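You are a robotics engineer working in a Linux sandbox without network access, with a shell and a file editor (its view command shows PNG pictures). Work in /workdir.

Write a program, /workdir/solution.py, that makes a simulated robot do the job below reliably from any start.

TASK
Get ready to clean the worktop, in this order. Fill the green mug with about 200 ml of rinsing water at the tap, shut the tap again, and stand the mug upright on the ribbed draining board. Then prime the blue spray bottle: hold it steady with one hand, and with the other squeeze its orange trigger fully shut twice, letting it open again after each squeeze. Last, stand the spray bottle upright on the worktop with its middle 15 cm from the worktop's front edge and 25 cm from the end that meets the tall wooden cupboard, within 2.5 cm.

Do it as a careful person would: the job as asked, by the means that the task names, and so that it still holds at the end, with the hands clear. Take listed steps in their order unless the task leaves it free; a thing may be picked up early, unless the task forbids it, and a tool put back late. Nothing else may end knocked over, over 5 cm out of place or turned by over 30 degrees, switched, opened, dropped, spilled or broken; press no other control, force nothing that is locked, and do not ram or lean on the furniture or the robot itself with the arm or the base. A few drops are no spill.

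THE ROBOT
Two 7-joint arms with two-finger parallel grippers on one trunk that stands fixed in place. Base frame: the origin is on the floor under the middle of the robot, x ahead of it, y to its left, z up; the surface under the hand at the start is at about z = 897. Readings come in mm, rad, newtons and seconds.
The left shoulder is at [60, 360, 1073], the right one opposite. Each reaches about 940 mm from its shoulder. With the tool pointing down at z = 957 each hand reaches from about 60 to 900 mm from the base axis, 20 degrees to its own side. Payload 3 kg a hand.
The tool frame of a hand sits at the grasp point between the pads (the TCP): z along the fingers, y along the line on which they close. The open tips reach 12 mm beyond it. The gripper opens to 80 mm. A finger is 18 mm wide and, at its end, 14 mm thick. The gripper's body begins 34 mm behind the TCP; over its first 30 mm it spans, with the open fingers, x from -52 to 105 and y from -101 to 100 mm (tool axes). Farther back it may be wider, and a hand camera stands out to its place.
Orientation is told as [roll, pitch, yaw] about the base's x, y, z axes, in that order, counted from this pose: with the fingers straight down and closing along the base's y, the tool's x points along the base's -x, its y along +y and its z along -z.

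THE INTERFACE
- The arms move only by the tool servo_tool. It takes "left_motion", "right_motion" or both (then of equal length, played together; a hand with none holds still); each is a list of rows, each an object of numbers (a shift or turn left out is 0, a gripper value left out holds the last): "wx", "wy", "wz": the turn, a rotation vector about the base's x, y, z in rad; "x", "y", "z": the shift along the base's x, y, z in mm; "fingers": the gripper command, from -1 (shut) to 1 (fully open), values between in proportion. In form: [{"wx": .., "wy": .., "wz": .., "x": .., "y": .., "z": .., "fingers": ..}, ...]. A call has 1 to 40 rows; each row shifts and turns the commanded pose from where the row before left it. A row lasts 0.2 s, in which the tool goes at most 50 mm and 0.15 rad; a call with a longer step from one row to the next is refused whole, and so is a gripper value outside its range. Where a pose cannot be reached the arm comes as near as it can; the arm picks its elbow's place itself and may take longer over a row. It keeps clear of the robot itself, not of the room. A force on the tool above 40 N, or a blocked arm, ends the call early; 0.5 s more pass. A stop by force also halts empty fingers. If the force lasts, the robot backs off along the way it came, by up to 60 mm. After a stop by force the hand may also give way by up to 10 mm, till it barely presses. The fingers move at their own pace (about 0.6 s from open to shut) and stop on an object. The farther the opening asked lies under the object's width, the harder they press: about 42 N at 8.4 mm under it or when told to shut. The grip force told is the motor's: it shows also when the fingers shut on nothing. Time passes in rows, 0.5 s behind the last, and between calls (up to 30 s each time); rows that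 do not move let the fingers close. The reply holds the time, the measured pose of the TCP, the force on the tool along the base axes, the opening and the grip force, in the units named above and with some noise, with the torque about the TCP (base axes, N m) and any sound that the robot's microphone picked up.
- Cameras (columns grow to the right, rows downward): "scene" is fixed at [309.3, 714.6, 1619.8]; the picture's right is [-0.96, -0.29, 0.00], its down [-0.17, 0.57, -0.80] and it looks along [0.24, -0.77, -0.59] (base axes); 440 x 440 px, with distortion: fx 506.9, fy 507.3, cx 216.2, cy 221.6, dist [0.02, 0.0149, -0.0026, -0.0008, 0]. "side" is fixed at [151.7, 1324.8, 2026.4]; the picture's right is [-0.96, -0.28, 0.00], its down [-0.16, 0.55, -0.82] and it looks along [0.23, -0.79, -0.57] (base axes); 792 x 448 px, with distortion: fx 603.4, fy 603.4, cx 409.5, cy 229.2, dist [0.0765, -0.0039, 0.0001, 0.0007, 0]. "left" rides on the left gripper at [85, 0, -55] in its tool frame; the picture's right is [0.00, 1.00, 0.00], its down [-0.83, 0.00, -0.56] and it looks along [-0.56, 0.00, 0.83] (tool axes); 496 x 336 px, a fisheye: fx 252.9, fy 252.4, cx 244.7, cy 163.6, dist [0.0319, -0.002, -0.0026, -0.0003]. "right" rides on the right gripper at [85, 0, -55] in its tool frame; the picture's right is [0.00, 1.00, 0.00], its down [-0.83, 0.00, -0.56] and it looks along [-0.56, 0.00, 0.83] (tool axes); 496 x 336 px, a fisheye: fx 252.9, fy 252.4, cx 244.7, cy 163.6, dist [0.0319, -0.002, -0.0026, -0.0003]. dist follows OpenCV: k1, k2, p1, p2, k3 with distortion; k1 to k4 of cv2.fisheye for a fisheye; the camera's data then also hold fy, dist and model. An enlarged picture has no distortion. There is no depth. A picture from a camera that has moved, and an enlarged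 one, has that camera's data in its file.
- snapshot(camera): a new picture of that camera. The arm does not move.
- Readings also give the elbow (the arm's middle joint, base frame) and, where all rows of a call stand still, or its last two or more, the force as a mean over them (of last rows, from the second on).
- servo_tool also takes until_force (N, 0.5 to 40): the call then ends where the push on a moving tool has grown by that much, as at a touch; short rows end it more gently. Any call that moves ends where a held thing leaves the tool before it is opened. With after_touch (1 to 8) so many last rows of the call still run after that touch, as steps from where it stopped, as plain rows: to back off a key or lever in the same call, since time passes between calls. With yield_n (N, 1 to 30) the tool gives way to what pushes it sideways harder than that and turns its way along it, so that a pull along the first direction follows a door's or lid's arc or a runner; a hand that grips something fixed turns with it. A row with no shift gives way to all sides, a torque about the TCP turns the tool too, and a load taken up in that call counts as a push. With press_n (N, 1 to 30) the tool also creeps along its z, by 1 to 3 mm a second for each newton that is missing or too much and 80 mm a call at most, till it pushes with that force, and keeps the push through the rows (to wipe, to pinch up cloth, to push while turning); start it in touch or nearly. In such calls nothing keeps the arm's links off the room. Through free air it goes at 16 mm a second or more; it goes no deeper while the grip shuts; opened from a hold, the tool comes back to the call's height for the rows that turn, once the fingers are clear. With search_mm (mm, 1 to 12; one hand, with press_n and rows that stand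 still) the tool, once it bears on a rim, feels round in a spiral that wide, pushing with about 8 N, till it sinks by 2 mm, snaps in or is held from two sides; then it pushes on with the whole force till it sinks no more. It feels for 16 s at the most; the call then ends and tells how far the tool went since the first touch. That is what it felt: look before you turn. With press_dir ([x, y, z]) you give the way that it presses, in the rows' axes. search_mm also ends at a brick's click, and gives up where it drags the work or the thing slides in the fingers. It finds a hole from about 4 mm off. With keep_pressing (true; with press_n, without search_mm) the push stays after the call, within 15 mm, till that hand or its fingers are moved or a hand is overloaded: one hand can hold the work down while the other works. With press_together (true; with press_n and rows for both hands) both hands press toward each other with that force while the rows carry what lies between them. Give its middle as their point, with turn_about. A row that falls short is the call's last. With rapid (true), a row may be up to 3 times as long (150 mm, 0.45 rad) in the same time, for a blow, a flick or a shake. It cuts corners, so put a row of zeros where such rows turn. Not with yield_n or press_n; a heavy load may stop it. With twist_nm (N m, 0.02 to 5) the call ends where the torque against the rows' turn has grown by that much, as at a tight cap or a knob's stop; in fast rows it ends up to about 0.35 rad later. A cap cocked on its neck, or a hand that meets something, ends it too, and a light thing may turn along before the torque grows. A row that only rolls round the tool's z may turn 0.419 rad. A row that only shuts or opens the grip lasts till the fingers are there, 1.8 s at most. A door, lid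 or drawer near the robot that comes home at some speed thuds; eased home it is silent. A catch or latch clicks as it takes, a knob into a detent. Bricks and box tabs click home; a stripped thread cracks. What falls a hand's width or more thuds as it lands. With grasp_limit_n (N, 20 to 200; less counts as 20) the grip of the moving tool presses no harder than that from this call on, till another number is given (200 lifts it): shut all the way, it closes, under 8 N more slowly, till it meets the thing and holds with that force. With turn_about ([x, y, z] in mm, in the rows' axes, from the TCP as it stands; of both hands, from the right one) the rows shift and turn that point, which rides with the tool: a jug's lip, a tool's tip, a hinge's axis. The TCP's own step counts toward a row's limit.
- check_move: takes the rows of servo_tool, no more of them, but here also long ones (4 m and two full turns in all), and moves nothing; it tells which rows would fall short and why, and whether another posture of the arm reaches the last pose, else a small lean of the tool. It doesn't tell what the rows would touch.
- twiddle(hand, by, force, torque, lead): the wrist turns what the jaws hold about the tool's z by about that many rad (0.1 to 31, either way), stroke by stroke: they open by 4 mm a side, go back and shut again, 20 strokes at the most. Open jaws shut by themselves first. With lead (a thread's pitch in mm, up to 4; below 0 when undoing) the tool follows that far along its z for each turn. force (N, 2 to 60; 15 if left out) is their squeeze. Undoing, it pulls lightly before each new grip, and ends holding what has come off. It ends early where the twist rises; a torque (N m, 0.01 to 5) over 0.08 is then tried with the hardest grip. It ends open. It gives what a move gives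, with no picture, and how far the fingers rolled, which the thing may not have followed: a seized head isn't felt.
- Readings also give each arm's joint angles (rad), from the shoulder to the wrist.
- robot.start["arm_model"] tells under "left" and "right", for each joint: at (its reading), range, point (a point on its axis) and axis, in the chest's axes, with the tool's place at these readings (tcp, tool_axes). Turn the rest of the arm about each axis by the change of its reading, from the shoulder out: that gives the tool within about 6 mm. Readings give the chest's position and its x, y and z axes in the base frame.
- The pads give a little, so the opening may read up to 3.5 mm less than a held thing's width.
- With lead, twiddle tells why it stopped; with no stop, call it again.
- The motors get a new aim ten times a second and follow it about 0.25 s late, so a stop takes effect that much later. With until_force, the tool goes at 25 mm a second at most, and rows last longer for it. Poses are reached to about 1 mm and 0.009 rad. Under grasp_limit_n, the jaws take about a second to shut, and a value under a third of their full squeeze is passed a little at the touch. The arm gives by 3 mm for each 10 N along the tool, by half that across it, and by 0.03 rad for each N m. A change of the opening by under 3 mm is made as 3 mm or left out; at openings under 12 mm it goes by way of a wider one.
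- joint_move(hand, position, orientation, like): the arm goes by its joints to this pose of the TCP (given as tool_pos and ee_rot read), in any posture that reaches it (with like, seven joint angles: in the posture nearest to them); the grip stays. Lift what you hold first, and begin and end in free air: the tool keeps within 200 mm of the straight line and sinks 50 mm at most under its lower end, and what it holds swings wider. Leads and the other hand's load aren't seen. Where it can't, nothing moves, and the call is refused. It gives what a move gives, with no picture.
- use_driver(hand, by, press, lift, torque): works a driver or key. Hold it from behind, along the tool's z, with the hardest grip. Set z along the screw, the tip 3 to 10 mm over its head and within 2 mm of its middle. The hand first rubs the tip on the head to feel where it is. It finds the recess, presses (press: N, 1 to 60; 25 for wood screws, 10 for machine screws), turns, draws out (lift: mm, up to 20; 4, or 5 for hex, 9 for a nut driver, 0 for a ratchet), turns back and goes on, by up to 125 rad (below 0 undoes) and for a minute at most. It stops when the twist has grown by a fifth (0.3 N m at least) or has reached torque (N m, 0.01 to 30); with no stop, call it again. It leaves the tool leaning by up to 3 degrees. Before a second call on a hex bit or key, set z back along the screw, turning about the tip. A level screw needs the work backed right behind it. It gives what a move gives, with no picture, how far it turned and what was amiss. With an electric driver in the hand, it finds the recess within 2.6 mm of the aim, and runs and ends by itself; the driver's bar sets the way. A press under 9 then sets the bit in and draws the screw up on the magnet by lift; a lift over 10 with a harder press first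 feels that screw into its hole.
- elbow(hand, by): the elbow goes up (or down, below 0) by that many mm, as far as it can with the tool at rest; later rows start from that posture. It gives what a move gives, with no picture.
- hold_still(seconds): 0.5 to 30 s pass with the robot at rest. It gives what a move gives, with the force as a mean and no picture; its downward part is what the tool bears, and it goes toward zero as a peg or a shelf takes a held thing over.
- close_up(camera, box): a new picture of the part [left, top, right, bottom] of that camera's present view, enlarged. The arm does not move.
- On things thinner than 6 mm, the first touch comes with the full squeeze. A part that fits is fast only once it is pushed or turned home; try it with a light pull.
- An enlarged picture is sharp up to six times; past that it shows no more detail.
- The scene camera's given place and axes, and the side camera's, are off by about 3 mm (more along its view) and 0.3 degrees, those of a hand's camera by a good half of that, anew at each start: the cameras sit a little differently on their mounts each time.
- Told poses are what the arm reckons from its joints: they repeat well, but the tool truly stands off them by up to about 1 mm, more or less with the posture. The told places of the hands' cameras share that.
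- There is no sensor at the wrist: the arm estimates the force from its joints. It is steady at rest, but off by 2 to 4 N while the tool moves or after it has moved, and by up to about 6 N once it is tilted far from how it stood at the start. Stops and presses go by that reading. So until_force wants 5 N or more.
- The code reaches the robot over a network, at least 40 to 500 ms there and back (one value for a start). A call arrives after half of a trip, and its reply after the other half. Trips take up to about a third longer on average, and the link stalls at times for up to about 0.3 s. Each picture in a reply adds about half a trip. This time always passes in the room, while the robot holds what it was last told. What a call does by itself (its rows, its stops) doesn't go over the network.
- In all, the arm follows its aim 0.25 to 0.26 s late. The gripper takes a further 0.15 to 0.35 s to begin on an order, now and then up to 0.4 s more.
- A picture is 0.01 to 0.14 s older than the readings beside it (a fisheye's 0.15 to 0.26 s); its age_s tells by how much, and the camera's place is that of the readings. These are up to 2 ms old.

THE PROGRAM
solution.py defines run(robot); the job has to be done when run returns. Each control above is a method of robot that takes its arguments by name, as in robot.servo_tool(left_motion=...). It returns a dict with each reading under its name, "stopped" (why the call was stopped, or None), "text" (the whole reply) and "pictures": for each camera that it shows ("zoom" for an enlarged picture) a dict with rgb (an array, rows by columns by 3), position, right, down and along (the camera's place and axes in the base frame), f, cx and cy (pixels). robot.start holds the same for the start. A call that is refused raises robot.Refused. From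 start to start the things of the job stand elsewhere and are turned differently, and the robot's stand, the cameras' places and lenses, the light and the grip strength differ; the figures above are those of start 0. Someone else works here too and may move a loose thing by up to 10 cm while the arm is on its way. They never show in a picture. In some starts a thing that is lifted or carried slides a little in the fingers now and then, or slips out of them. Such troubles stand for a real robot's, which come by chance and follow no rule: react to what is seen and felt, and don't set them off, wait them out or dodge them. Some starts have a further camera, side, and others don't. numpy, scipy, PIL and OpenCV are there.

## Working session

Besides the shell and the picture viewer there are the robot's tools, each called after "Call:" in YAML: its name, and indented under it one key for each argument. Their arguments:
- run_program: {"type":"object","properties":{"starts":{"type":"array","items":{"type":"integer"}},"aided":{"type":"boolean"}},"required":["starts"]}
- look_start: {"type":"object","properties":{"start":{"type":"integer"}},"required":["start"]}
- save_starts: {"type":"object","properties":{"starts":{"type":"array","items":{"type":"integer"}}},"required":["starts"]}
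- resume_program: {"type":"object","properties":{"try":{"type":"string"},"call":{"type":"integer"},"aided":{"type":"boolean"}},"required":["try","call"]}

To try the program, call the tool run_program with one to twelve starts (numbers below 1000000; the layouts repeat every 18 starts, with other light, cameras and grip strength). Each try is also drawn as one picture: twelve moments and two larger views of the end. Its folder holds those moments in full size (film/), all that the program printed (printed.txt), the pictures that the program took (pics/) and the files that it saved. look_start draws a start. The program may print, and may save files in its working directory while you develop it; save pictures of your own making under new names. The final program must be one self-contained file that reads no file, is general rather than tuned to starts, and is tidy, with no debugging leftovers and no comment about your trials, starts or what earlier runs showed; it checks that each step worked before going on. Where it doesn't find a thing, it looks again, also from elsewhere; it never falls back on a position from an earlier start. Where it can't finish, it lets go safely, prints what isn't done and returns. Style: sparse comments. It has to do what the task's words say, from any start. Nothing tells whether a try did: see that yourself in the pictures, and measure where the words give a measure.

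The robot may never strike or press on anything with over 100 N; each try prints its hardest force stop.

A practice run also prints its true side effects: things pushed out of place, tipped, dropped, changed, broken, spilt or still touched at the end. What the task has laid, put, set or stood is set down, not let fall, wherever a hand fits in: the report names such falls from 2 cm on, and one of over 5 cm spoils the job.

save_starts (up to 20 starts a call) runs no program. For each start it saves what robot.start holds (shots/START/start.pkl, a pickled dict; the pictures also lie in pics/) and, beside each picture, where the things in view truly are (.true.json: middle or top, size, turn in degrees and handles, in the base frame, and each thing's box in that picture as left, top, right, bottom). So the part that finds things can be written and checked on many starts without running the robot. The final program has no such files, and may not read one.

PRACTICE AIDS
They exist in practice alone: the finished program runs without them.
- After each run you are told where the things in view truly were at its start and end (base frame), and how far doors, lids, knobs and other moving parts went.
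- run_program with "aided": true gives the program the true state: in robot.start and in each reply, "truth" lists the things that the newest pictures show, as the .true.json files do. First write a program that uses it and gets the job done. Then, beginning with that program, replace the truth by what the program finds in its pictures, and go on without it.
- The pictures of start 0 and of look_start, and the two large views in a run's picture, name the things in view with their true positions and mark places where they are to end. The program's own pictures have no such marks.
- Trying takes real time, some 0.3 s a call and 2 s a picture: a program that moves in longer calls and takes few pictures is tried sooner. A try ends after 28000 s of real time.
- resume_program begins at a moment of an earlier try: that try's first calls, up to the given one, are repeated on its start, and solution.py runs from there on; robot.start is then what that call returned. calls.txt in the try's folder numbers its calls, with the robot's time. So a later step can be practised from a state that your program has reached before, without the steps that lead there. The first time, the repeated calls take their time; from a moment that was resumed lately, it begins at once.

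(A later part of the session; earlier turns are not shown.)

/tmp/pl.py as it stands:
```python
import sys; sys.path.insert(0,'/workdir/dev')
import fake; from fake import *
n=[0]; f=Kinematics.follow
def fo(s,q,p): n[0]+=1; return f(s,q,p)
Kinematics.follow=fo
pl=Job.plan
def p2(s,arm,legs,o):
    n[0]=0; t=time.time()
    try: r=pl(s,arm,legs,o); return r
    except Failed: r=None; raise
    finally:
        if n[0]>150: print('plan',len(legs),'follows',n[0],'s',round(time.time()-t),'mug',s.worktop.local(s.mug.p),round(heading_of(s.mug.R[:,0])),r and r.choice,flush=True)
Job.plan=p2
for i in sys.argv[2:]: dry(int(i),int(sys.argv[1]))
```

```bash
cd /workdir; pkill -f pl.py; pkill -f fake.py; ls; ls dev; cat dev/mk.sh; wc -l solution.py; cat solution.py | sed -n 1,420p
```

```text
dev
pics
runs
shots
solution.py
start0
view
base.py
dry.sh
dryf.sh
e1.py
e2.py
e3.py
e4.py
e5.py
ed.py
et.py
et2.py
ev.py
ew.py
fake.py
gb.py
h.py
kin.py
ktruth.py
lib.py
lint.py
many.py
mk.sh
mont.py
montage.py
old_010.py
p1.py
p2a.py
p2b.py
p3.py
p4.py
rect.py
sum.py
truths.py
truths2.py
x_drop.py
x_weigh.py
#!/bin/bash
cat /workdir/dev/p[0-9]*.py "$@" > /workdir/solution.py
1345 solution.py
"""Fill the mug at the tap and stand it on the drainer, prime the spray bottle and put it in its place.

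Lengths are in mm. Fittings are given in the worktop's frame: u from its front edge, v from the cupboard.
"""
from collections import namedtuple
from contextlib import suppress
from functools import partial
from heapq import heapify, heappop, heappush
from itertools import count

import cv2
import numpy as np
from scipy.optimize import least_squares
from scipy.spatial.transform import Rotation

UP = np.array([0.0, 0.0, 1.0])
TOOL_DOWN = np.diag([-1.0, 1.0, -1.0])

TOP, BASIN_FLOOR, DRAINER_TOP = 900.0, 756.0, 892.0
BASIN, BASIN_HALF = np.array([509.0, 259.0]), 183.5
DRAINER, DRAINER_HALF = np.array([510.0, 675.0]), np.array([130.0, 120.0])
GROOVE, RIB_PITCH = 494.0, 64.0
TAP, LEVER_PIVOT_Z, LEVER_Z, LEVER_WIDTH = (679.0, 464.0), 1019.0, 1046.0, 19.0
SPOUT_REACH, SPOUT_Z = 222.0, 984.0
BOTTLE_GOAL = (150.0, 250.0)
FURNITURE = np.array([
    [[-30, -600, 0], [900, 0, 2400]],       # tall cupboard
    [[350, 815, 1500], [900, 1320, 1630]],  # cooker hood
    [[505, 0, 1465], [900, 2400, 2400]],    # wall cupboards
    [[770, 0, 0], [900, 2400, 1140]],       # things along the wall
    [[320, 900, 0], [900, 1500, 930]],      # hob
    [[420, 870, 0], [900, 1500, 1070]],     # saucepan
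], float)

MUG_HEIGHT, MUG_RING, MUG_BORE, MUG_DEPTH = 95.0, 38.1, 35.5, 89.0
WATER_ML, ML_PER_MM = 200.0, np.pi * MUG_BORE ** 2 / 1000
TAP_FLOW, SHORTEST_RUN = 27.5, 0.85  # ml a second with the lever at LEVER_LIFT; seconds for lifting and shutting it

PINCH_OPENING, HOLD_HEIGHT, LIFT, LEVER_LIFT = 36.0, 100.0, 15.0, 8.0
SPOUT_OUTLINE = ([100, 21, 974], [228, 19, 992])
LEVER_OUTLINE = ([35, 9.5, 1047], [93, 9.5, 1048.5])

Pose = namedtuple("Pose", "p R")
# A stretch of a plan: its path, the legs that may follow, the thing it may touch, and the balls that ride in the hand.
Leg = namedtuple("Leg", "price path then target load choice", defaults=((), None, None, None))


class Failed(Exception):
    pass


# ---------------------------------------------------------------- geometry

def unit(v):
    return np.asarray(v, float) / np.linalg.norm(v)


def along(degrees):
    a = np.radians(degrees)
    return np.stack([np.cos(a), np.sin(a), np.zeros_like(a)], -1)


def wrap(degrees):
    return (degrees + 180) % 360 - 180


def turn(vector):
    return cv2.Rodrigues(np.asarray(vector, float))[0]


def turn_between(Ra, Rb):
    return cv2.Rodrigues(Rb @ Ra.T)[0].ravel()


def spin(degrees):
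    return turn(UP * np.radians(degrees))


def heading_of(vector):
    return np.degrees(np.arctan2(vector[1], vector[0]))


def lean_of(R):
    return np.degrees(np.arccos(np.clip(R[2, 2], -1, 1)))


def tool(heading, tilt=0.0, roll=0.0):
    """Fingers tilted from straight down toward a heading, and rolled about themselves (degrees)."""
    return spin(heading) @ turn([0, -np.radians(tilt), 0]) @ TOOL_DOWN @ spin(roll)


def shifted(pose, by):
    return Pose(pose.p + by, pose.R)


def at_height(p, z):
    return np.array([p[0], p[1], z])


def between(a, b, share):
    return Pose(a.p + (b.p - a.p) * share, turn(turn_between(a.R, b.R) * share) @ a.R)


def steps_between(a, b, shift, angle):
    return max(np.linalg.norm(b.p - a.p) / shift, np.linalg.norm(turn_between(a.R, b.R)) / angle)


def placed(points, pose):
    return np.asarray(points, float) @ pose.R.T + pose.p


def relative(points, pose):
    return (np.asarray(points, float) - pose.p) @ pose.R


def placed_balls(balls, pose):
    balls = np.asarray(balls, float)
    return np.column_stack([placed(balls[:, :3], pose), balls[:, 3]])


def ball_chain(a, b, radius, number):
    return np.column_stack([np.linspace(a, b, number), np.full(number, radius)])


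UNTWISTED = np.array([0.4, -0.12, 0.0, 1.55, 0.0, 1.45, 0.4])
LEFT_REST = Pose(np.array([330.0, 380.0, 1290.0]), tool(-50, 15))
MUG_BALLS = np.array([[0, 0, 62, 43], [0, 0, 45, 41], [59, 0, 68, 21], [57, 0, 42, 21]], float)
BOTTLE_BALLS = np.vstack([
    ball_chain([23, 0, 32], [23, 0, 100], 31, 4), ball_chain([-23, 0, 32], [-23, 0, 100], 31, 4),
    [[0, 0, 130, 38], [0, 0, 160, 25], [0, 0, 188, 16], [0, 0, 216, 19], [-33, 0, 237, 14]],
    ball_chain([-22, 0, 253], [50, 0, 257], 18, 6), ball_chain([42, 0, 206], [40, 0, 235], 10, 3)])
MAST_BALLS = ball_chain([-40, 0, 760], [-40, 0, 1720], 70, 13)
HAND_BALLS = np.vstack(
    [ball_chain([0, -84, z], [0, 84, z], 20, 8) for z in (-53, -75, -97)]
    + [ball_chain([0, 0, -135], [0, 0, -215], 47, 3),
       [[-42, 0, -54, 20], [-42, 0, -72, 20], [91, 0, -66, 24], [55, 0, -83, 16],
        [-12, 66, -130, 29], [-12, -66, -130, 29]]])


class Worktop:
    """The worktop's frame, the turn of the tap's two arms, and the free space above."""

    def __init__(self, x, y, yaw):
        self.frame = Pose(np.array([x, y, 0.0]), spin(yaw))
        self.yaw = yaw
        self.spout = self.lever = None

    def at(self, u, v, z=TOP):
        return placed([u, v, z], self.frame)

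    def local(self, points):
        return relative(points, self.frame)

    def inside_basin(self, points):
        offset = self.local(points)[..., :2] - BASIN
        return BASIN_HALF - (offset ** 4).sum(-1) ** 0.25

    def inside_drainer(self, point):
        return (DRAINER_HALF - np.abs(self.local(point)[:2] - DRAINER)).min()

    def floor_under(self, point):
        if self.inside_basin(point) > 0:
            return BASIN_FLOOR
        return DRAINER_TOP if self.inside_drainer(point) > -15 else TOP

    def outlet(self):
        return self.at(*TAP, SPOUT_Z) - SPOUT_REACH * along(self.spout)

    def under_outlet(self):
        """Where the mug catches the stream and leaves the hand room beside the spout."""
        return at_height(self.outlet() + 11 * along(self.spout - 132), BASIN_FLOOR)

    def tap_balls(self):
        balls = [ball_chain(self.at(*TAP, 910), self.at(*TAP, 1018), 28, 6)]
        if self.spout is not None:
            balls.append(ball_chain(self.at(*TAP, 962), self.outlet(), 20, 20))
        return np.vstack(balls)

    def distance(self, points):
        q = self.local(points)
        outside = np.maximum(FURNITURE[:, 0] - q[:, None], q[:, None] - FURNITURE[:, 1])
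        furniture = np.linalg.norm(np.maximum(outside, 0), axis=-1).min(1)
        depth = TOP - q[:, 2]
        basin = np.minimum(self.inside_basin(points) - 0.12 * np.maximum(depth, 0), q[:, 2] - BASIN_FLOOR)
        counter = np.hypot(np.maximum(-depth, 0), np.maximum(basin, -q[:, 0]).clip(0))
        return np.minimum(furniture, np.minimum(counter, np.maximum(q[:, 2] - BASIN_FLOOR, -q[:, 0])))


def gap_between(balls, others):
    if len(others) == 0:
        return np.inf
    apart = np.linalg.norm(balls[:, None, :3] - others[None, :, :3], axis=-1)
    return (apart - balls[:, None, 3] - others[None, :, 3]).min()


# ---------------------------------------------------------------- pictures

def square_grid(middle, reach, step):
    offsets = np.arange(-reach, reach + step / 2, step)
    return middle + np.stack(np.meshgrid(offsets, offsets, 0.0), -1).reshape(-1, 3)


class View:
    """A picture of a hand's camera, whole (fisheye) or enlarged (pinhole)."""

    def __init__(self, picture):
        self.rgb = np.asarray(picture["rgb"], np.float32)
        self.position = np.array(picture["position"], float)
        self.axes = np.array([picture[name] for name in ("right", "down", "along")], float)
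        self.focal = np.array([picture["f"], picture.get("fy", picture["f"])])
        self.centre = np.array([picture["cx"], picture["cy"]])
        self.size = np.array(self.rgb.shape[1::-1])
        self.fisheye = np.r_[picture["dist"][::-1], 1] if picture.get("model") == "fisheye" else None

    def project(self, points):
        q = (np.asarray(points, float) - self.position) @ self.axes.T
        if self.fisheye is None:
            scale = 1 / np.maximum(q[..., 2], 1.0)
        else:
            off_axis = np.maximum(np.hypot(q[..., 0], q[..., 1]), 1e-9)
            angle = np.arctan2(off_axis, q[..., 2]).clip(0, 1.6)
            scale = angle * np.polyval(self.fisheye, angle ** 2) / off_axis
        return self.centre + self.focal * q[..., :2] * scale[..., None]

    def shows(self, points, margin=2):
        pixels = self.project(points)
        return ((pixels > margin) & (pixels < self.size - 1 - margin)).all(-1)

    def sample(self, image, points):
        pixels = self.project(points).astype(np.float32)
        return cv2.remap(image, pixels[..., 0], pixels[..., 1], cv2.INTER_LINEAR, borderMode=cv2.BORDER_REPLICATE)

    def box_around(self, point, radius):
        half = min(self.focal[0] * radius / np.linalg.norm(point - self.position), self.size[1] / 2 - 1)
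        middle = self.project(point).clip(half, self.size - half)
        return [int(edge) for edge in (*(middle - half), *(middle + half))]

    def channels(self):
        return np.moveaxis(np.log(cv2.GaussianBlur(self.rgb, (0, 0), 0.7) + 6), -1, 0)


def camera_mount(view, pose, opening):
    """Where the camera sits in the tool's frame, told by the edges of the two black finger pads."""
    brightness, pull, across = view.channels().mean(0), np.zeros(3), np.zeros((3, 3))
    told = relative(view.position, pose)
    for side in (-1, 1):
        edge = np.array([9.0, side * (opening / 2 + 9), 2.4])
        outward, forward = np.meshgrid(np.arange(-14, 14.1, 0.2), np.arange(-16, 16.1, 0.2))
        spots = edge + np.stack([0 * outward, side * outward, forward], -1)
        patch = view.sample(brightness, placed(spots, pose))
        step = (np.roll(patch, -5, 1) - np.roll(patch, 5, 1)).clip(0, 1.0)
        band = cv2.blur(patch, (15, 1))
        step = np.minimum(step, np.roll(band, -14, 1) - np.roll(band, 14, 1) + 0.3)
        score = cv2.GaussianBlur(cv2.blur(step, (1, 77)), (0, 0), 2)[40:-40, 25:-25]
        ray = unit(spots[40:-40, 25:-25][np.unravel_index(score.argmax(), score.shape)] - told)
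        across += np.eye(3) - np.outer(ray, ray)
        pull += edge - ray * (ray @ edge)
    mount = np.linalg.solve(across, pull)
    return mount if np.linalg.norm(mount - told) < 14 else told


def edge_line(a, b, normal, number):
    return np.column_stack([np.linspace(a, b, number), np.full(number, TOP), np.tile([*normal, 0], (number, 1))])


# Points on the sink's front, right and back edges, the cupboard and the front edge; normals face the brighter side.
EDGES = np.vstack([
    edge_line([267, 45], [267, 600], [-1, 0], 20), edge_line([290, 20], [680, 20], [0, -1], 14),
    edge_line([763, 60], [763, 300], [1, 0], 6), edge_line([25, -1], [520, -1], [0, 1], 14),
    edge_line([1, 40], [1, 520], [1, 0], 14)])


def find_worktop(view):
    red, _, blue = view.channels()
    brightness = 0.75 * blue + 0.25 * red
    points, normals = EDGES[:, :3], EDGES[:, 3:]

    def contrast(frame, offsets, width, slides):
        across, steps = (normals @ frame.R.T)[:, None], 0
        for slide in slides:
            spots = placed(points, frame)[:, None] + offsets + slide * np.cross(across, UP)
            steps += view.sample(brightness, spots + width * across) - view.sample(brightness, spots - width * across)
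        return steps * view.shows(spots) / len(slides)

    grid = square_grid(np.array([275.0, -500.0, 0.0]), 200, 5)
    tries = [(contrast(Pose(np.zeros(3), spin(yaw)), grid, 5, [0]).clip(-0.1, 0.3).sum(0), yaw)
             for yaw in np.arange(-12, 13, 1.5)]
    scores, yaw = max(tries, key=lambda entry: entry[0].max())
    guess = np.r_[grid[scores.argmax(), :2], yaw]
    for reach in (10, 5):
        frame = Worktop(*guess).frame
        offsets = np.linspace(-reach, reach, 61)[:, None] * (normals @ frame.R.T)[:, None]
        steps = contrast(frame, offsets, 2, np.arange(-12, 13, 3))
        best = steps.argmax(1)
        clear = (steps.max(1) > 0.08) & (best > 0) & (best < 60)
        if min(np.abs(normals[clear, :2]).sum(0)) < 8:
            return None
        seen = (placed(points, frame) + offsets[np.arange(len(points)), best])[clear]
        fit = least_squares(lambda x: ((Worktop(*x).local(seen) - points[clear]) * normals[clear]).sum(1),
                            guess, loss="soft_l1")
        guess = fit.x
    return Worktop(*guess) if (np.abs(fit.fun) < 3).sum() > 26 else None


def swing_of(views, worktop, outline, headings):
    """The heading at which an arm of the tap, given by two (out, half width, z) stations, fits the pictures' edges."""
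    stations, scores = np.linspace(*outline, 30), np.zeros(len(headings))
    for view in views:
        brightness = view.channels().mean(0)
        for i, heading in enumerate(headings):
            ahead, aside = along(heading), along(heading + 90)
            middle = worktop.at(*TAP, 0) - stations[:, :1] * ahead + stations[:, 2:] * UP
            spots = np.array([middle + (side * stations[:, 1:2] + by) * aside
                              for side in (-1, 1) for by in np.linspace(-1.5, 1.5, 5)])
            across, lengthwise = (np.abs(view.sample(brightness, spots + step) - view.sample(brightness, spots - step))
                                  for step in (0.8 * aside, 0.8 * ahead))
            edges = (across / (across + 6 * lengthwise + 0.06)) ** 2
            scores[i] += np.sqrt(edges.reshape(2, 5, 30).mean(2).max(1).prod()) / len(views)
    peak = np.abs(headings - headings[scores.argmax()]) < 7
    if scores.max() < max(0.12, 1.35 * scores[~peak].max()):
        return None
    return np.average(headings, weights=peak * (scores - 0.7 * scores.max()).clip(0))


def greenness(view):
    red, green, blue = view.channels()
    return green - (red + blue) / 2


def bottle_colours(view):
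    red, green, blue = view.channels()
    return (blue - red > 0.3) & (blue - green > 0.15), (red - green > 0.62) & (red > np.log(45))


def spot_of(view, colour, worktop, height, floors):
    """The place on one of the floors that shows the most of a colour at a height above it."""
    u, v = np.meshgrid(np.arange(0, 660, 8.0), np.arange(30, 1000, 8.0))
    spots = []
    for floor in floors:
        places = placed(np.stack([u, v, np.full_like(u, floor + height)], -1), worktop.frame)
        there = ((worktop.inside_basin(places) > 0) == (floor == BASIN_FLOOR)) & view.shows(places)
        if floor == BASIN_FLOOR:
            share = (view.position[2] - TOP) / (view.position[2] - floor - height)
            there &= worktop.inside_basin(view.position + share * (places - view.position)) > 0
        amount = cv2.GaussianBlur(view.sample(colour.astype(np.float32), places) * there, (0, 0), 3)
        spots.append((amount.max(), places.reshape(-1, 3)[amount.argmax()]))
    amount, place = max(spots, key=lambda spot: spot[0])
    return at_height(place, worktop.floor_under(place)) if amount > 0.02 else None


def fit_mug(view, near, reach):
    """The upright mug whose rim lies near a point: its foot, with x toward the handle."""
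    green, ring = greenness(view), along(np.arange(0, 360, 4.0))
    rim = near
    for reach, step, blur in ((reach, 2.0, 1.5), (3, 0.5, 0.5)):
        soft = cv2.GaussianBlur(green, (0, 0), blur * view.focal[0] / np.linalg.norm(near - view.position) / 2)
        grid = square_grid(rim, reach, step)[:, None]
        rise = view.sample(soft, grid + (38.5 + step / 2) * ring) - view.sample(soft, grid + (36.5 - step / 2) * ring)
        rim = grid[rise.clip(-0.2, 0.2).sum(1).argmax(), 0]
    radii, lean = np.arange(32, 44, 0.2), np.zeros(2)
    for _ in range(2):
        spokes = rim + ring[:, None] * radii[:, None]
        profile = view.sample(green, spokes)
        rise = profile[:, 6:] - profile[:, :-6]
        clear = (rise.max(1) > 0.1) & view.shows(spokes).all(1)
        if clear.sum() < 28:
            return None
        rays = (rim + ring * radii[rise.argmax(1) + 3, None] - view.position)[clear]

        def misses(x):
            centre, axis = x[:3], np.r_[x[3:], MUG_HEIGHT]
            hits = view.position + rays * ((centre - view.position) @ axis / (rays @ axis))[:, None]
            return np.r_[np.linalg.norm(hits - centre, axis=1) - MUG_RING, 0.08 * (centre[2] - near[2]), 0.1 * x[3:]]

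        fit = least_squares(misses, np.r_[rim, lean], loss="cauchy", f_scale=0.4)
        rim, lean = fit.x[:3], fit.x[3:]
    if (np.abs(fit.fun) < 0.7).sum() < 28 or abs(rim[2] - near[2]) > 12:
        return None
    handle = np.array([[out, side, -down] for out, down in ((50, 9), (58, 11), (65, 16), (71, 25), (74, 38))
                       for side in (-4, 0, 4)], float)
    headings = np.arange(-180, 180, 3.0)
    amount = view.sample(green, np.array([placed(handle, Pose(rim, spin(h))) for h in headings])).clip(0, 0.3)
    leaning = turn(np.cross(UP, np.r_[lean, 0]) / MUG_HEIGHT)
    return Pose(rim - MUG_HEIGHT * UP, leaning @ spin(headings[amount.mean(1).argmax()]))


def water_in(view, mug):
    """Millilitres in the mug, from the line on its far wall below which the glaze looks bluer."""
    red, _, blue = view.channels()
    rim, depths = mug.p + MUG_HEIGHT * UP, np.arange(3, MUG_DEPTH, 0.25)
    far_wall = rim + MUG_BORE * along(heading_of(rim - view.position) + np.arange(-48, 48, 0.5))
    tint = view.sample(blue - red, far_wall - depths[:, None, None] * UP)
    tint = cv2.blur(tint, (12, 8))[:, 6::12]
    steps = np.median(tint[12:] - tint[:-12], axis=1)
    if steps.max() < 0.05:
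        return 0.0
    return (MUG_DEPTH - depths[steps.argmax() + 6]) * ML_PER_MM


def bottle_parts():
    """Convex pieces of the spray bottle with their colours; x points along the nozzle."""
    def oval(z, half_width, half_thickness):
        return along(np.arange(0, 360, 18.0)) * [half_width, half_thickness, 0] + z * UP

    def block(xs, half_thickness, zs):
        return np.array([[x, y, z] for x in xs for y in (-half_thickness, half_thickness) for z in zs], float)

    body = [oval(*section) for section in (
        (2, 51, 28), (97, 52, 29), (110, 49.5, 27.5), (125, 43, 23.5), (140, 35.5, 20.5), (160, 24, 19.5),
        (175, 16, 16), (183, 13.5, 13.5), (206, 13.5, 13.5))]
    label = np.vstack([along(np.arange(42, 139, 12.0)) * [52, 29, 0] + z * UP for z in (10, 92)])
    return ([("blue", np.vstack(pair)) for pair in zip(body, body[1:])]
            + [("any", label), ("any", label * [1, -1, 1]),
               ("orange", np.vstack([oval(206, 16, 16), oval(226, 16, 16)])),
               ("orange", np.vstack([oval(226, 11, 11), oval(238, 11, 11)])),
               ("orange", block((46, 59.5), 8, (251, 267))), ("orange", block((39, 47), 7, (201, 238))),
               ("white", block((-20, 45), 12, (238, 270))), ("white", block((-40, -20), 12, (228, 256)))])


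class BottleMatch:
```

```bash
cd /workdir; sed -n 420,880p solution.py
```

```text
class BottleMatch:
    """Rates how well the bottle at a pose explains the blue and orange in a picture."""

    def __init__(self, view, above=0):
        self.view = view
        self.parts = [part for part in bottle_parts() if part[1][:, 2].min() >= above]
        self.points = np.vstack([points for _, points in self.parts])
        self.breaks = np.cumsum([len(points) for _, points in self.parts])[:-1]
        self.middles = np.array([points.mean(0) for _, points in self.parts])
        self.blue, self.orange = (mask.astype(np.uint8) for mask in bottle_colours(view))

    def counts(self, pose):
        """Pixels that should be blue, that are, that should be orange, and that are."""
        drawn = {"blue": np.zeros_like(self.blue), "orange": np.zeros_like(self.blue)}
        outlines = np.split((16 * self.view.project(placed(self.points, pose))).clip(-1e5, 1e5).astype(np.int32),
                            self.breaks)
        for i in np.argsort(-np.linalg.norm(placed(self.middles, pose) - self.view.position, axis=1)):
            hull = cv2.convexHull(outlines[i])
            for colour, canvas in drawn.items():
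                cv2.fillConvexPoly(canvas, hull, int(colour == self.parts[i][0]), shift=4)
        return [cv2.countNonZero(image) for image in (
            drawn["blue"], drawn["blue"] & self.blue, drawn["orange"], drawn["orange"] & self.orange)]

    def score(self, pose):
        blue, found_blue, orange, found_orange = self.counts(pose)
        return found_blue - 0.45 * blue + 2 * (found_orange - 0.4 * orange)

    def improve(self, pose, moves, sizes):
        """Climbs by steps, each a shift along and a turn about the bottle's own axes."""
        best = self.score(pose)
        for size in sizes:
            for _ in range(25):
                tries = [Pose(placed(step[:3], pose), pose.R @ spin(step[3]))
                         for move in moves for step in (size * move, -size * move)]
                scores = [self.score(other) for other in tries]
                if max(scores) <= best:
                    break
                best, pose = max(scores), tries[np.argmax(scores)]
        return pose

    def accepted(self, pose, orange_share=0.4):
        blue, found_blue, orange, found_orange = self.counts(pose)
        return pose if found_blue > 0.7 * blue > 200 and found_orange >= orange_share * orange else None


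def fit_bottle(view, near, headings):
    """The upright bottle near a point: its foot, with x along the nozzle."""
    match = BottleMatch(view)
    moves = np.array([[1, 0, 0, 0], [0, 1, 0, 0], [0, 0, 0, 1.5], [0.7, 0.7, 0, 0], [0.7, -0.7, 0, 0]])
    rough = max((match.improve(Pose(near, spin(heading)), moves, (16, 6)) for heading in headings), key=match.score)
    return match.accepted(match.improve(rough, moves, (3, 1.2, 0.5)))


# ---------------------------------------------------------------- the arms

class Kinematics:
    """Foresees the postures that an arm takes along a path, and the room that it needs."""

    def __init__(self, model, chest):
        self.zero, self.limits = np.array(model["at"]), np.array(model["range"])
        self.points = placed(model["point"], chest)
        self.axes = np.array([unit(chest.R @ axis) for axis in model["axis"]])
        tool_axes = Rotation.from_matrix(np.array(model["tool_axes"]).T).as_matrix()
        self.tcp = Pose(placed(model["tcp"], chest), chest.R @ tool_axes)

    def forward(self, q):
        R, t = np.eye(3), np.zeros(3)
        points, axes = np.empty((7, 3)), np.empty((7, 3))
        for i, change in enumerate(q - self.zero):
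            points[i], axes[i] = R @ self.points[i] + t, R @ self.axes[i]
            R = R @ turn(self.axes[i] * change)
            t = points[i] - R @ self.points[i]
        return Pose(R @ self.tcp.p + t, R @ self.tcp.R), points, axes

    @staticmethod
    def jacobian(pose, points, axes):
        return np.vstack([np.cross(axes, pose.p - points).T / 300, axes.T])

    def room(self, q):
        return np.minimum(q - self.limits[:, 0], self.limits[:, 1] - q)

    def solve(self, q, goal):
        """The joints that reach the goal with the least motion from q, or None."""
        for _ in range(15):
            pose, points, axes = self.forward(q)
            error = np.r_[(goal.p - pose.p) / 300, turn_between(pose.R, goal.R)]
            if np.linalg.norm(error) < 2e-3:
                return q
            J = self.jacobian(pose, points, axes)
            step = J.T @ np.linalg.solve(J @ J.T + 5e-4 * np.eye(6), error)
            q = q + step * min(1, 0.3 / np.abs(step).max())
        return None

    def swivel(self, q):
        """Degrees by which the elbow leans to the right of upright."""
        points = self.forward(q)[1]
        right = unit(np.cross(points[4] - points[0], UP))
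        top = np.cross(right, unit(points[4] - points[0]))
        elbow = points[3] - points[0]
        return np.degrees(np.arctan2(elbow @ right, elbow @ top))

    def swing(self, q, swivel):
        """Postures that bring the elbow to a swivel with the tool at rest."""
        goal, postures = self.forward(q)[0], [q]
        for _ in range(40):
            missing = swivel - self.swivel(q)
            if abs(missing) < 2.5:
                break
            free = np.linalg.svd(self.jacobian(*self.forward(q)))[2][-1]
            rate = (self.swivel(q + 0.01 * free) - self.swivel(q)) / 0.01
            q = self.solve(q + free * np.clip(missing / (rate or 1), -0.2, 0.2), goal)
            if q is None or self.room(q).min() < 0.1:
                break
            postures.append(q)
        return postures

    def follow(self, q, path):
        """Postures along a path of poses, elbow swivels and joint postures, or None where it leaves the reach."""
        postures = [q]
        for goal in path:
            q = postures[-1]
            if isinstance(goal, Pose):
                pose = self.forward(q)[0]
                steps = int(steps_between(pose, goal, 35, 0.16)) + 1
                for k in range(1, steps + 1):
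                    q = self.solve(q, between(pose, goal, k / steps))
                    if q is None or self.room(q).min() < 0.04 or q[3] < 0.62:
                        return None
                    postures.append(q)
            elif np.ndim(goal):
                upper_arm_first = np.r_[q[0], goal[1], q[2], goal[3:]]
                for a, b in ((q, upper_arm_first), (upper_arm_first, goal)):
                    postures += list(np.linspace(a, b, int(np.abs(b - a).max() / 0.15) + 2)[1:])
            else:
                postures += self.swing(q, goal)[1:]
        return postures

    def balls(self, q, opening=80.0):
        pose, points, axes = self.forward(q)
        shoulder, elbow, wrist = points[0], points[3], points[4]
        upper, fore = unit(points[2] - shoulder), axes[4] * np.sign(axes[4] @ (wrist - elbow))
        arm = [[*(wrist - back * fore + side * axes[5]), radius] for back, side, radius in (
            (0, 0, 56), (0, 72, 60), (50, 90, 38), (90, 88, 35), (130, 80, 36), (180, 50, 56),
            (225, 0, 66), (280, 0, 68), (335, 0, 68))]
        arm += [[*(shoulder + out * upper), radius] for out, radius in ((130, 62), (190, 66), (250, 70))]
        arm += [[*(elbow + side * axes[3]), 78] for side in (-55, 55)]
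        fingers = [[0, side * (opening / 2 + out), z, 11] for side in (-1, 1) for out, z in ((7, 3), (17, -20))]
        return np.vstack([arm, placed_balls(np.vstack([HAND_BALLS, fingers]), pose)])


class Arm:
    def __init__(self, robot, side, readings):
        self.robot, self.side, self.readings = robot, side, readings
        chest = Pose(np.array(readings["chest position"]), np.array(readings["chest axes"]).T)
        self.model = Kinematics(readings["arm_model"][side], chest)
        self.aim = self.first_pose = self.pose
        self.first_view = View(readings["pictures"][side])
        self.mount = camera_mount(self.first_view, self.pose, self.opening)
        self.first_view.position = placed(self.mount, self.pose)
        self.settled, self.engaged, self.clicks = True, False, 0

    def read(self, name):
        return np.array(self.readings[f"{self.side}_{name}"], float)

    @property
    def pose(self):
        return Pose(self.read("tool_pos"), Rotation.from_euler("xyz", self.read("ee_rot")).as_matrix() @ TOOL_DOWN)

    @property
    def joints(self):
        return self.read("joint angles")

    @property
    def opening(self):
        return float(self.read("gripper_width"))

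    @property
    def holding(self):
        return self.opening > 2 and self.read("gripper_force") > 10

    def balls(self):
        return self.model.balls(self.joints, self.opening)

    def call(self, name, **arguments):
        reply = getattr(self.robot, name)(**arguments)
        self.readings.update(reply)
        self.settled = name not in ("servo_tool", "joint_move")
        self.clicks += "click" in str(reply.get("heard"))
        return reply

    def look(self, point=None, radius=None):
        """This hand's whole view, or the part around a point enlarged."""
        if not self.settled:
            self.rest()
        if point is None:
            view = View(self.call("snapshot", camera=self.side)["pictures"][self.side])
        else:
            box = self.first_view.box_around(placed(relative(point, self.pose), self.first_pose), radius)
            view = View(self.call("close_up", camera=self.side, box=box)["pictures"]["zoom"])
        view.position = placed(self.mount, self.pose)
        return view

    def facing(self, point, heading, slant, distance):
        """The pose from which the camera sees a point, clear of the fingers, at a slant from straight down."""
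        R = tool(heading, slant - 26)
        return Pose(point - distance * tool(heading, slant)[:, 2] - R @ self.mount, R)

    def rows_to(self, goal, shares):
        """Rows from the commanded pose to the goal, each covering its share of the way."""
        step = np.r_[goal.p - self.aim.p, turn_between(self.aim.R, goal.R)]
        self.aim = goal
        return [dict(zip(("x", "y", "z", "wx", "wy", "wz"), (step * share).tolist()))
                for share in np.divide(shares, np.sum(shares))]

    def play(self, rows, **options):
        """Returns why the arm stopped early, or None."""
        for first in range(0, len(rows), 40):
            stopped = self.call("servo_tool", **{f"{self.side}_motion": rows[first:first + 40]}, **options)["stopped"]
            if stopped:
                self.aim = self.pose
                return stopped
        return None

    def move(self, path, pace=40.0, opening=None, **options):
        """Follows a path at a pace in mm a row; returns why it stopped early, or None."""
        rows = []
        for goal in path:
            if isinstance(goal, Pose):
                steps = int(steps_between(self.aim, goal, pace, min(0.14, pace / 200))) + 1
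                part = self.rows_to(goal, [0.33] + [1] * steps + [0.33] if pace > 12 else [1] * steps)
                if opening is not None:
                    part[0]["fingers"] = opening / 40 - 1
                if len(rows) + len(part) <= 40:
                    rows += part
                    continue
                stopped, rows = self.play(rows, **options), part
            else:
                stopped, rows = self.play(rows, **options) or self.by_joints(goal), []
            if stopped:
                return stopped
        return self.play(rows, **options)

    def by_joints(self, goal):
        """Goes to an elbow swivel, with the tool at rest, or to a posture; in short steps, as foreseen."""
        for q in self.model.follow(self.joints, [goal])[:0:-1 if self.holding else -3][::-1]:
            if np.ndim(goal):
                self.aim = self.model.forward(q)[0]
            orientation = Rotation.from_matrix(self.aim.R @ TOOL_DOWN).as_euler("xyz")
            try:
                stopped = self.call("joint_move", hand=self.side, position=self.aim.p.tolist(),
                                    orientation=orientation.tolist(), like=q.tolist())["stopped"]
            except self.robot.Refused as refusal:
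                stopped = str(refusal)
            if stopped:
                self.aim = self.pose
                return stopped
        return None

    def go(self, path, pace=40.0, opening=None):
        """A move through free air that has to arrive."""
        stopped = self.move(path, pace, opening)
        goal = self.aim
        if not stopped and steps_between(self.pose, goal, 4, 0.03) > 1:
            self.aim = self.pose
            stopped = self.move([goal], 10)
        if stopped or steps_between(self.pose, goal, 8, 0.06) > 1:
            self.aim = self.pose
            raise Failed(f"the {self.side} hand did not arrive ({stopped or 'it fell short'})")

    def grip(self, opening):
        self.play([{"fingers": opening / 40 - 1}])
        for _ in range(4):
            before = self.opening
            if abs(before - opening) < 2.5 or (opening < before and self.read("gripper_force") > 15):
                break
            self.rest()
        return self.opening

    def rest(self, seconds=0.5):
        self.call("hold_still", seconds=seconds)

    def push(self, goal, pace, force):
        """Creeps toward the goal; True if something stops it, and stops a second push as well."""
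        last = None
        while self.move([goal], pace, until_force=force):
            if last is not None and np.linalg.norm(self.pose.p - last) < 2.5:
                return True
            last = self.pose.p
        return False

    def touch_down(self, drop):
        """Lowers the load until it bears. The first, short step turns the joints' friction round."""
        deepest = shifted(self.aim, -(drop + 14) * UP)
        self.move([shifted(self.aim, -6 * UP)], 2, until_force=16)
        if not self.push(deepest, 1.5, 10):
            raise Failed(f"the {self.side} hand found nothing to set its load on")

    def feel_way(self, goal):
        """The last, slow stretch onto a thing, which must meet nothing."""
        if self.push(goal, 4.5, 9):
            raise Failed(f"the {self.side} hand met something on its way in")


# ---------------------------------------------------------------- grasps and paths

def pinch_path(foot, heading, tilt=28):
    """Poses that lead the fingers to a mug's wall: standing off, just over the rim, and on it."""
    ahead, right = along(heading), along(heading - 90)
    pinch = Pose(foot + 36.5 * right + (MUG_HEIGHT - 14) * UP, tool(heading, tilt))
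    off = 105 * UP + (35 * right - 70 * ahead) * tilt / 28
    return [shifted(pinch, off), shifted(pinch, 39 * UP - 0.4 * tilt * ahead), pinch]


def hold_path(foot, heading):
    """Poses that lead the fingers to the bottle's body from a narrow side: standing off, halfway, and on it."""
    hold = Pose(foot - 20 * along(heading) + HOLD_HEIGHT * UP, tool(heading, 66))
    return [shifted(hold, share * (45 * UP - 125 * along(heading))) for share in (1, 0.5, 0)]


def squeeze_path(bottle, heading):
    """Poses that lead the fingers around trigger and collar from the side, with the camera on top."""
    ahead = along(heading)
    around = Pose(placed([15.5, 0, 209], bottle) - 3 * ahead, tool(heading, 80, -180))
    return [Pose(around.p - 130 * ahead + 110 * UP, tool(heading, 30, -90)), shifted(around, -85 * ahead), around]


def lever_pose(worktop, degrees, tilt):
    """The hand on the tap's lever when that is lifted by so many degrees."""
    pivot, R = worktop.at(*TAP, LEVER_PIVOT_Z), tool(worktop.lever, tilt)
    shut = worktop.at(*TAP, LEVER_Z) - 85 * along(worktop.lever) - 3 * R[:, 2]
    lift = turn(along(worktop.lever + 90) * np.radians(degrees))
    return Pose(pivot + lift @ (shut - pivot), lift @ R)


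def mug_track(worktop, start, goal):
    """The places that the mug's foot passes, low and round the spout: on its way up, and from there to the goal."""
    outlet, high = worktop.outlet(), TOP + 25
    shaft = outlet + 100 * along(worktop.spout - 142)

    def way_up(foot):
        if foot[2] == BASIN_FLOOR:
            return [foot + LIFT * UP, at_height(shaft, BASIN_FLOOR + LIFT), at_height(shaft, high)]
        return [foot + LIFT * UP, at_height(foot, high)]

    def behind_spout(foot):
        u, v, z = worktop.local(foot)
        return z != BASIN_FLOOR and u > 300 and v > 400

    up, down = way_up(start), way_up(goal)[::-1]
    if start[2] == goal[2] == BASIN_FLOOR:
        return up[:1], down[-1:]
    across = [at_height(outlet + 145 * along(worktop.spout + by), high) for by in (165, 125, 90)]
    if behind_spout(start) == behind_spout(goal):
        past_spout = not behind_spout(goal) and worktop.local([start, goal])[:, 1].max() > 380
        across = across[:1] if past_spout else []
    return up, (across[::-1] if behind_spout(start) else across) + down


def routes(start, goal):
    """Ways to a pose, each with a price: straight or over a high point, with the elbow set or the arm untwisted."""
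    high = max(start.p[2], goal.p[2], 1130) + 70
    over = [Pose(at_height(start.p, high), start.R), Pose(at_height(goal.p, high), goal.R)]
    upright = Pose(at_height((start.p + goal.p) / 2, high), tool(0, 15))
    ways = [(0, [goal]), (0.3, over + [goal]), (0.6, [over[0], upright, over[1], goal])]
    found = [(price + extra, first + way + last) for price, way in ways for extra, first, last in (
        (0, [], []), (0.5, [0], []), (0.7, [-20], []), (0.9, [], [-30]), (0.9, [], [30]))]
    found += [(1.5, [over[0], upright, swivel, over[1], goal]) for swivel in (-30, 0, 30)]
    return found + [(1.8, first + [UNTWISTED] + last + [goal]) for first in ([], over[:1], [over[0], upright])
                    for last in ([], over[1:], [-20])]


def carries(price, path, **details):
    """Legs along a path with a load: as it is, or with the elbow set halfway along its longest stretch."""
    i = 1 + np.argmax([steps_between(a, b, 35, 0.16) for a, b in zip(path, path[1:])])
    halfway = between(path[i - 1], path[i], 0.5)
    return [Leg(price, path, **details)] + [Leg(price + 1.5, path[:i] + [halfway, swivel] + path[i:], **details)
                                            for swivel in (-25, 0, 25)]


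def in_hand(balls, pose, hand):
    return np.column_stack([relative(placed(balls[:, :3], pose), hand), balls[:, 3]])


# ---------------------------------------------------------------- the job

class Job:
    def __init__(self, robot):
        readings = dict(robot.start)
        self.left, self.right = Arm(robot, "left", readings), Arm(robot, "right", readings)
        self.worktop = self.mug = self.bottle = None
        self.water, self.mug_lean, self.tap_open, self.squeezes = 0.0, 0.0, False, 0

    # planning

    def obstacles(self, arm, without):
        balls = [(self.left if arm is self.right else self.right).balls(), self.worktop.tap_balls(), MAST_BALLS]
        for shape, pose in ((MUG_BALLS, self.mug), (BOTTLE_BALLS, self.bottle)):
            if pose is not None and pose is not without:
                balls.append(placed_balls(shape, pose))
        return np.vstack(balls)

    def cost(self, arm, postures, leg, opening):
        """How awkward the postures along a leg are: infinite where they touch something."""
        obstacles, gaps = self.obstacles(arm, leg.target), []
        for q in postures:
            balls = arm.model.balls(q, opening)
            gap = min((self.worktop.distance(balls[:, :3]) - balls[:, 3]).min(), gap_between(balls, obstacles))
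            if leg.load is not None:
                gap = min(gap, gap_between(placed_balls(leg.load, arm.model.forward(q)[0]), obstacles))
            if gaps and gap < min(4, gaps[0] - 1):
                return np.inf
            gaps.append(gap)
        room = min(arm.model.room(q).min() for q in postures)
        stretch = min(q[3] for q in postures)
        twist = abs(postures[-1][2])
        return (4 * np.mean(np.clip(1 - np.array(gaps) / 30, 0, 1) ** 2) + 8 * max(0.3 - room, 0)
                + 4 * max(0.9 - stretch, 0) + 1.5 * max(twist - 1.0, 0))

    def plan(self, arm, legs, opening):
        """The first leg of a cheap chain of legs that is clear to its end."""
        ticket, expanded = count(), set()
        queue = [(leg.price, next(ticket), arm.joints, leg, leg) for leg in legs]
        heapify(queue)
        while queue:
            total, _, q, leg, first = heappop(queue)
            if leg is None:
                return first
            postures = arm.model.follow(q, leg.path)
            if postures is None:
                continue
            total += self.cost(arm, postures, leg, opening) - 0.6
            state = (id(leg.then), *np.round(postures[-1] / 0.15))
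            if total < np.inf and state not in expanded:
                expanded.add(state)
                for follower in leg.then or [None]:
                    heappush(queue, (total + (follower.price if follower else 0), next(ticket), postures[-1],
                                     follower, first))
        raise Failed(f"the {arm.side} arm has no clear way")

    def approach(self, arm, legs, opening=80.0):
        """Takes the best route to and along one of the legs, and returns that leg."""
        leg = self.plan(arm, [leg._replace(price=leg.price + price, path=route + leg.path[1:])
                              for leg in legs for price, route in routes(arm.aim, leg.path[0])], opening)
        arm.go(leg.path, opening=opening)
        return leg

    def travel(self, arm, *poses):
        """Goes to the first of the poses that the arm reaches with ease."""
        self.approach(arm, [Leg(0.4 * i, [pose]) for i, pose in enumerate(poses)])

    def park(self, arm, *poses):
        with suppress(Failed):
            self.travel(arm, *poses)

    def search(self, arm, viewpoints, find, name):
        for viewpoint in viewpoints:
            with suppress(Failed):
                self.travel(arm, viewpoint)
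                found = find(arm.look())
                if found is not None:
                    return found
```

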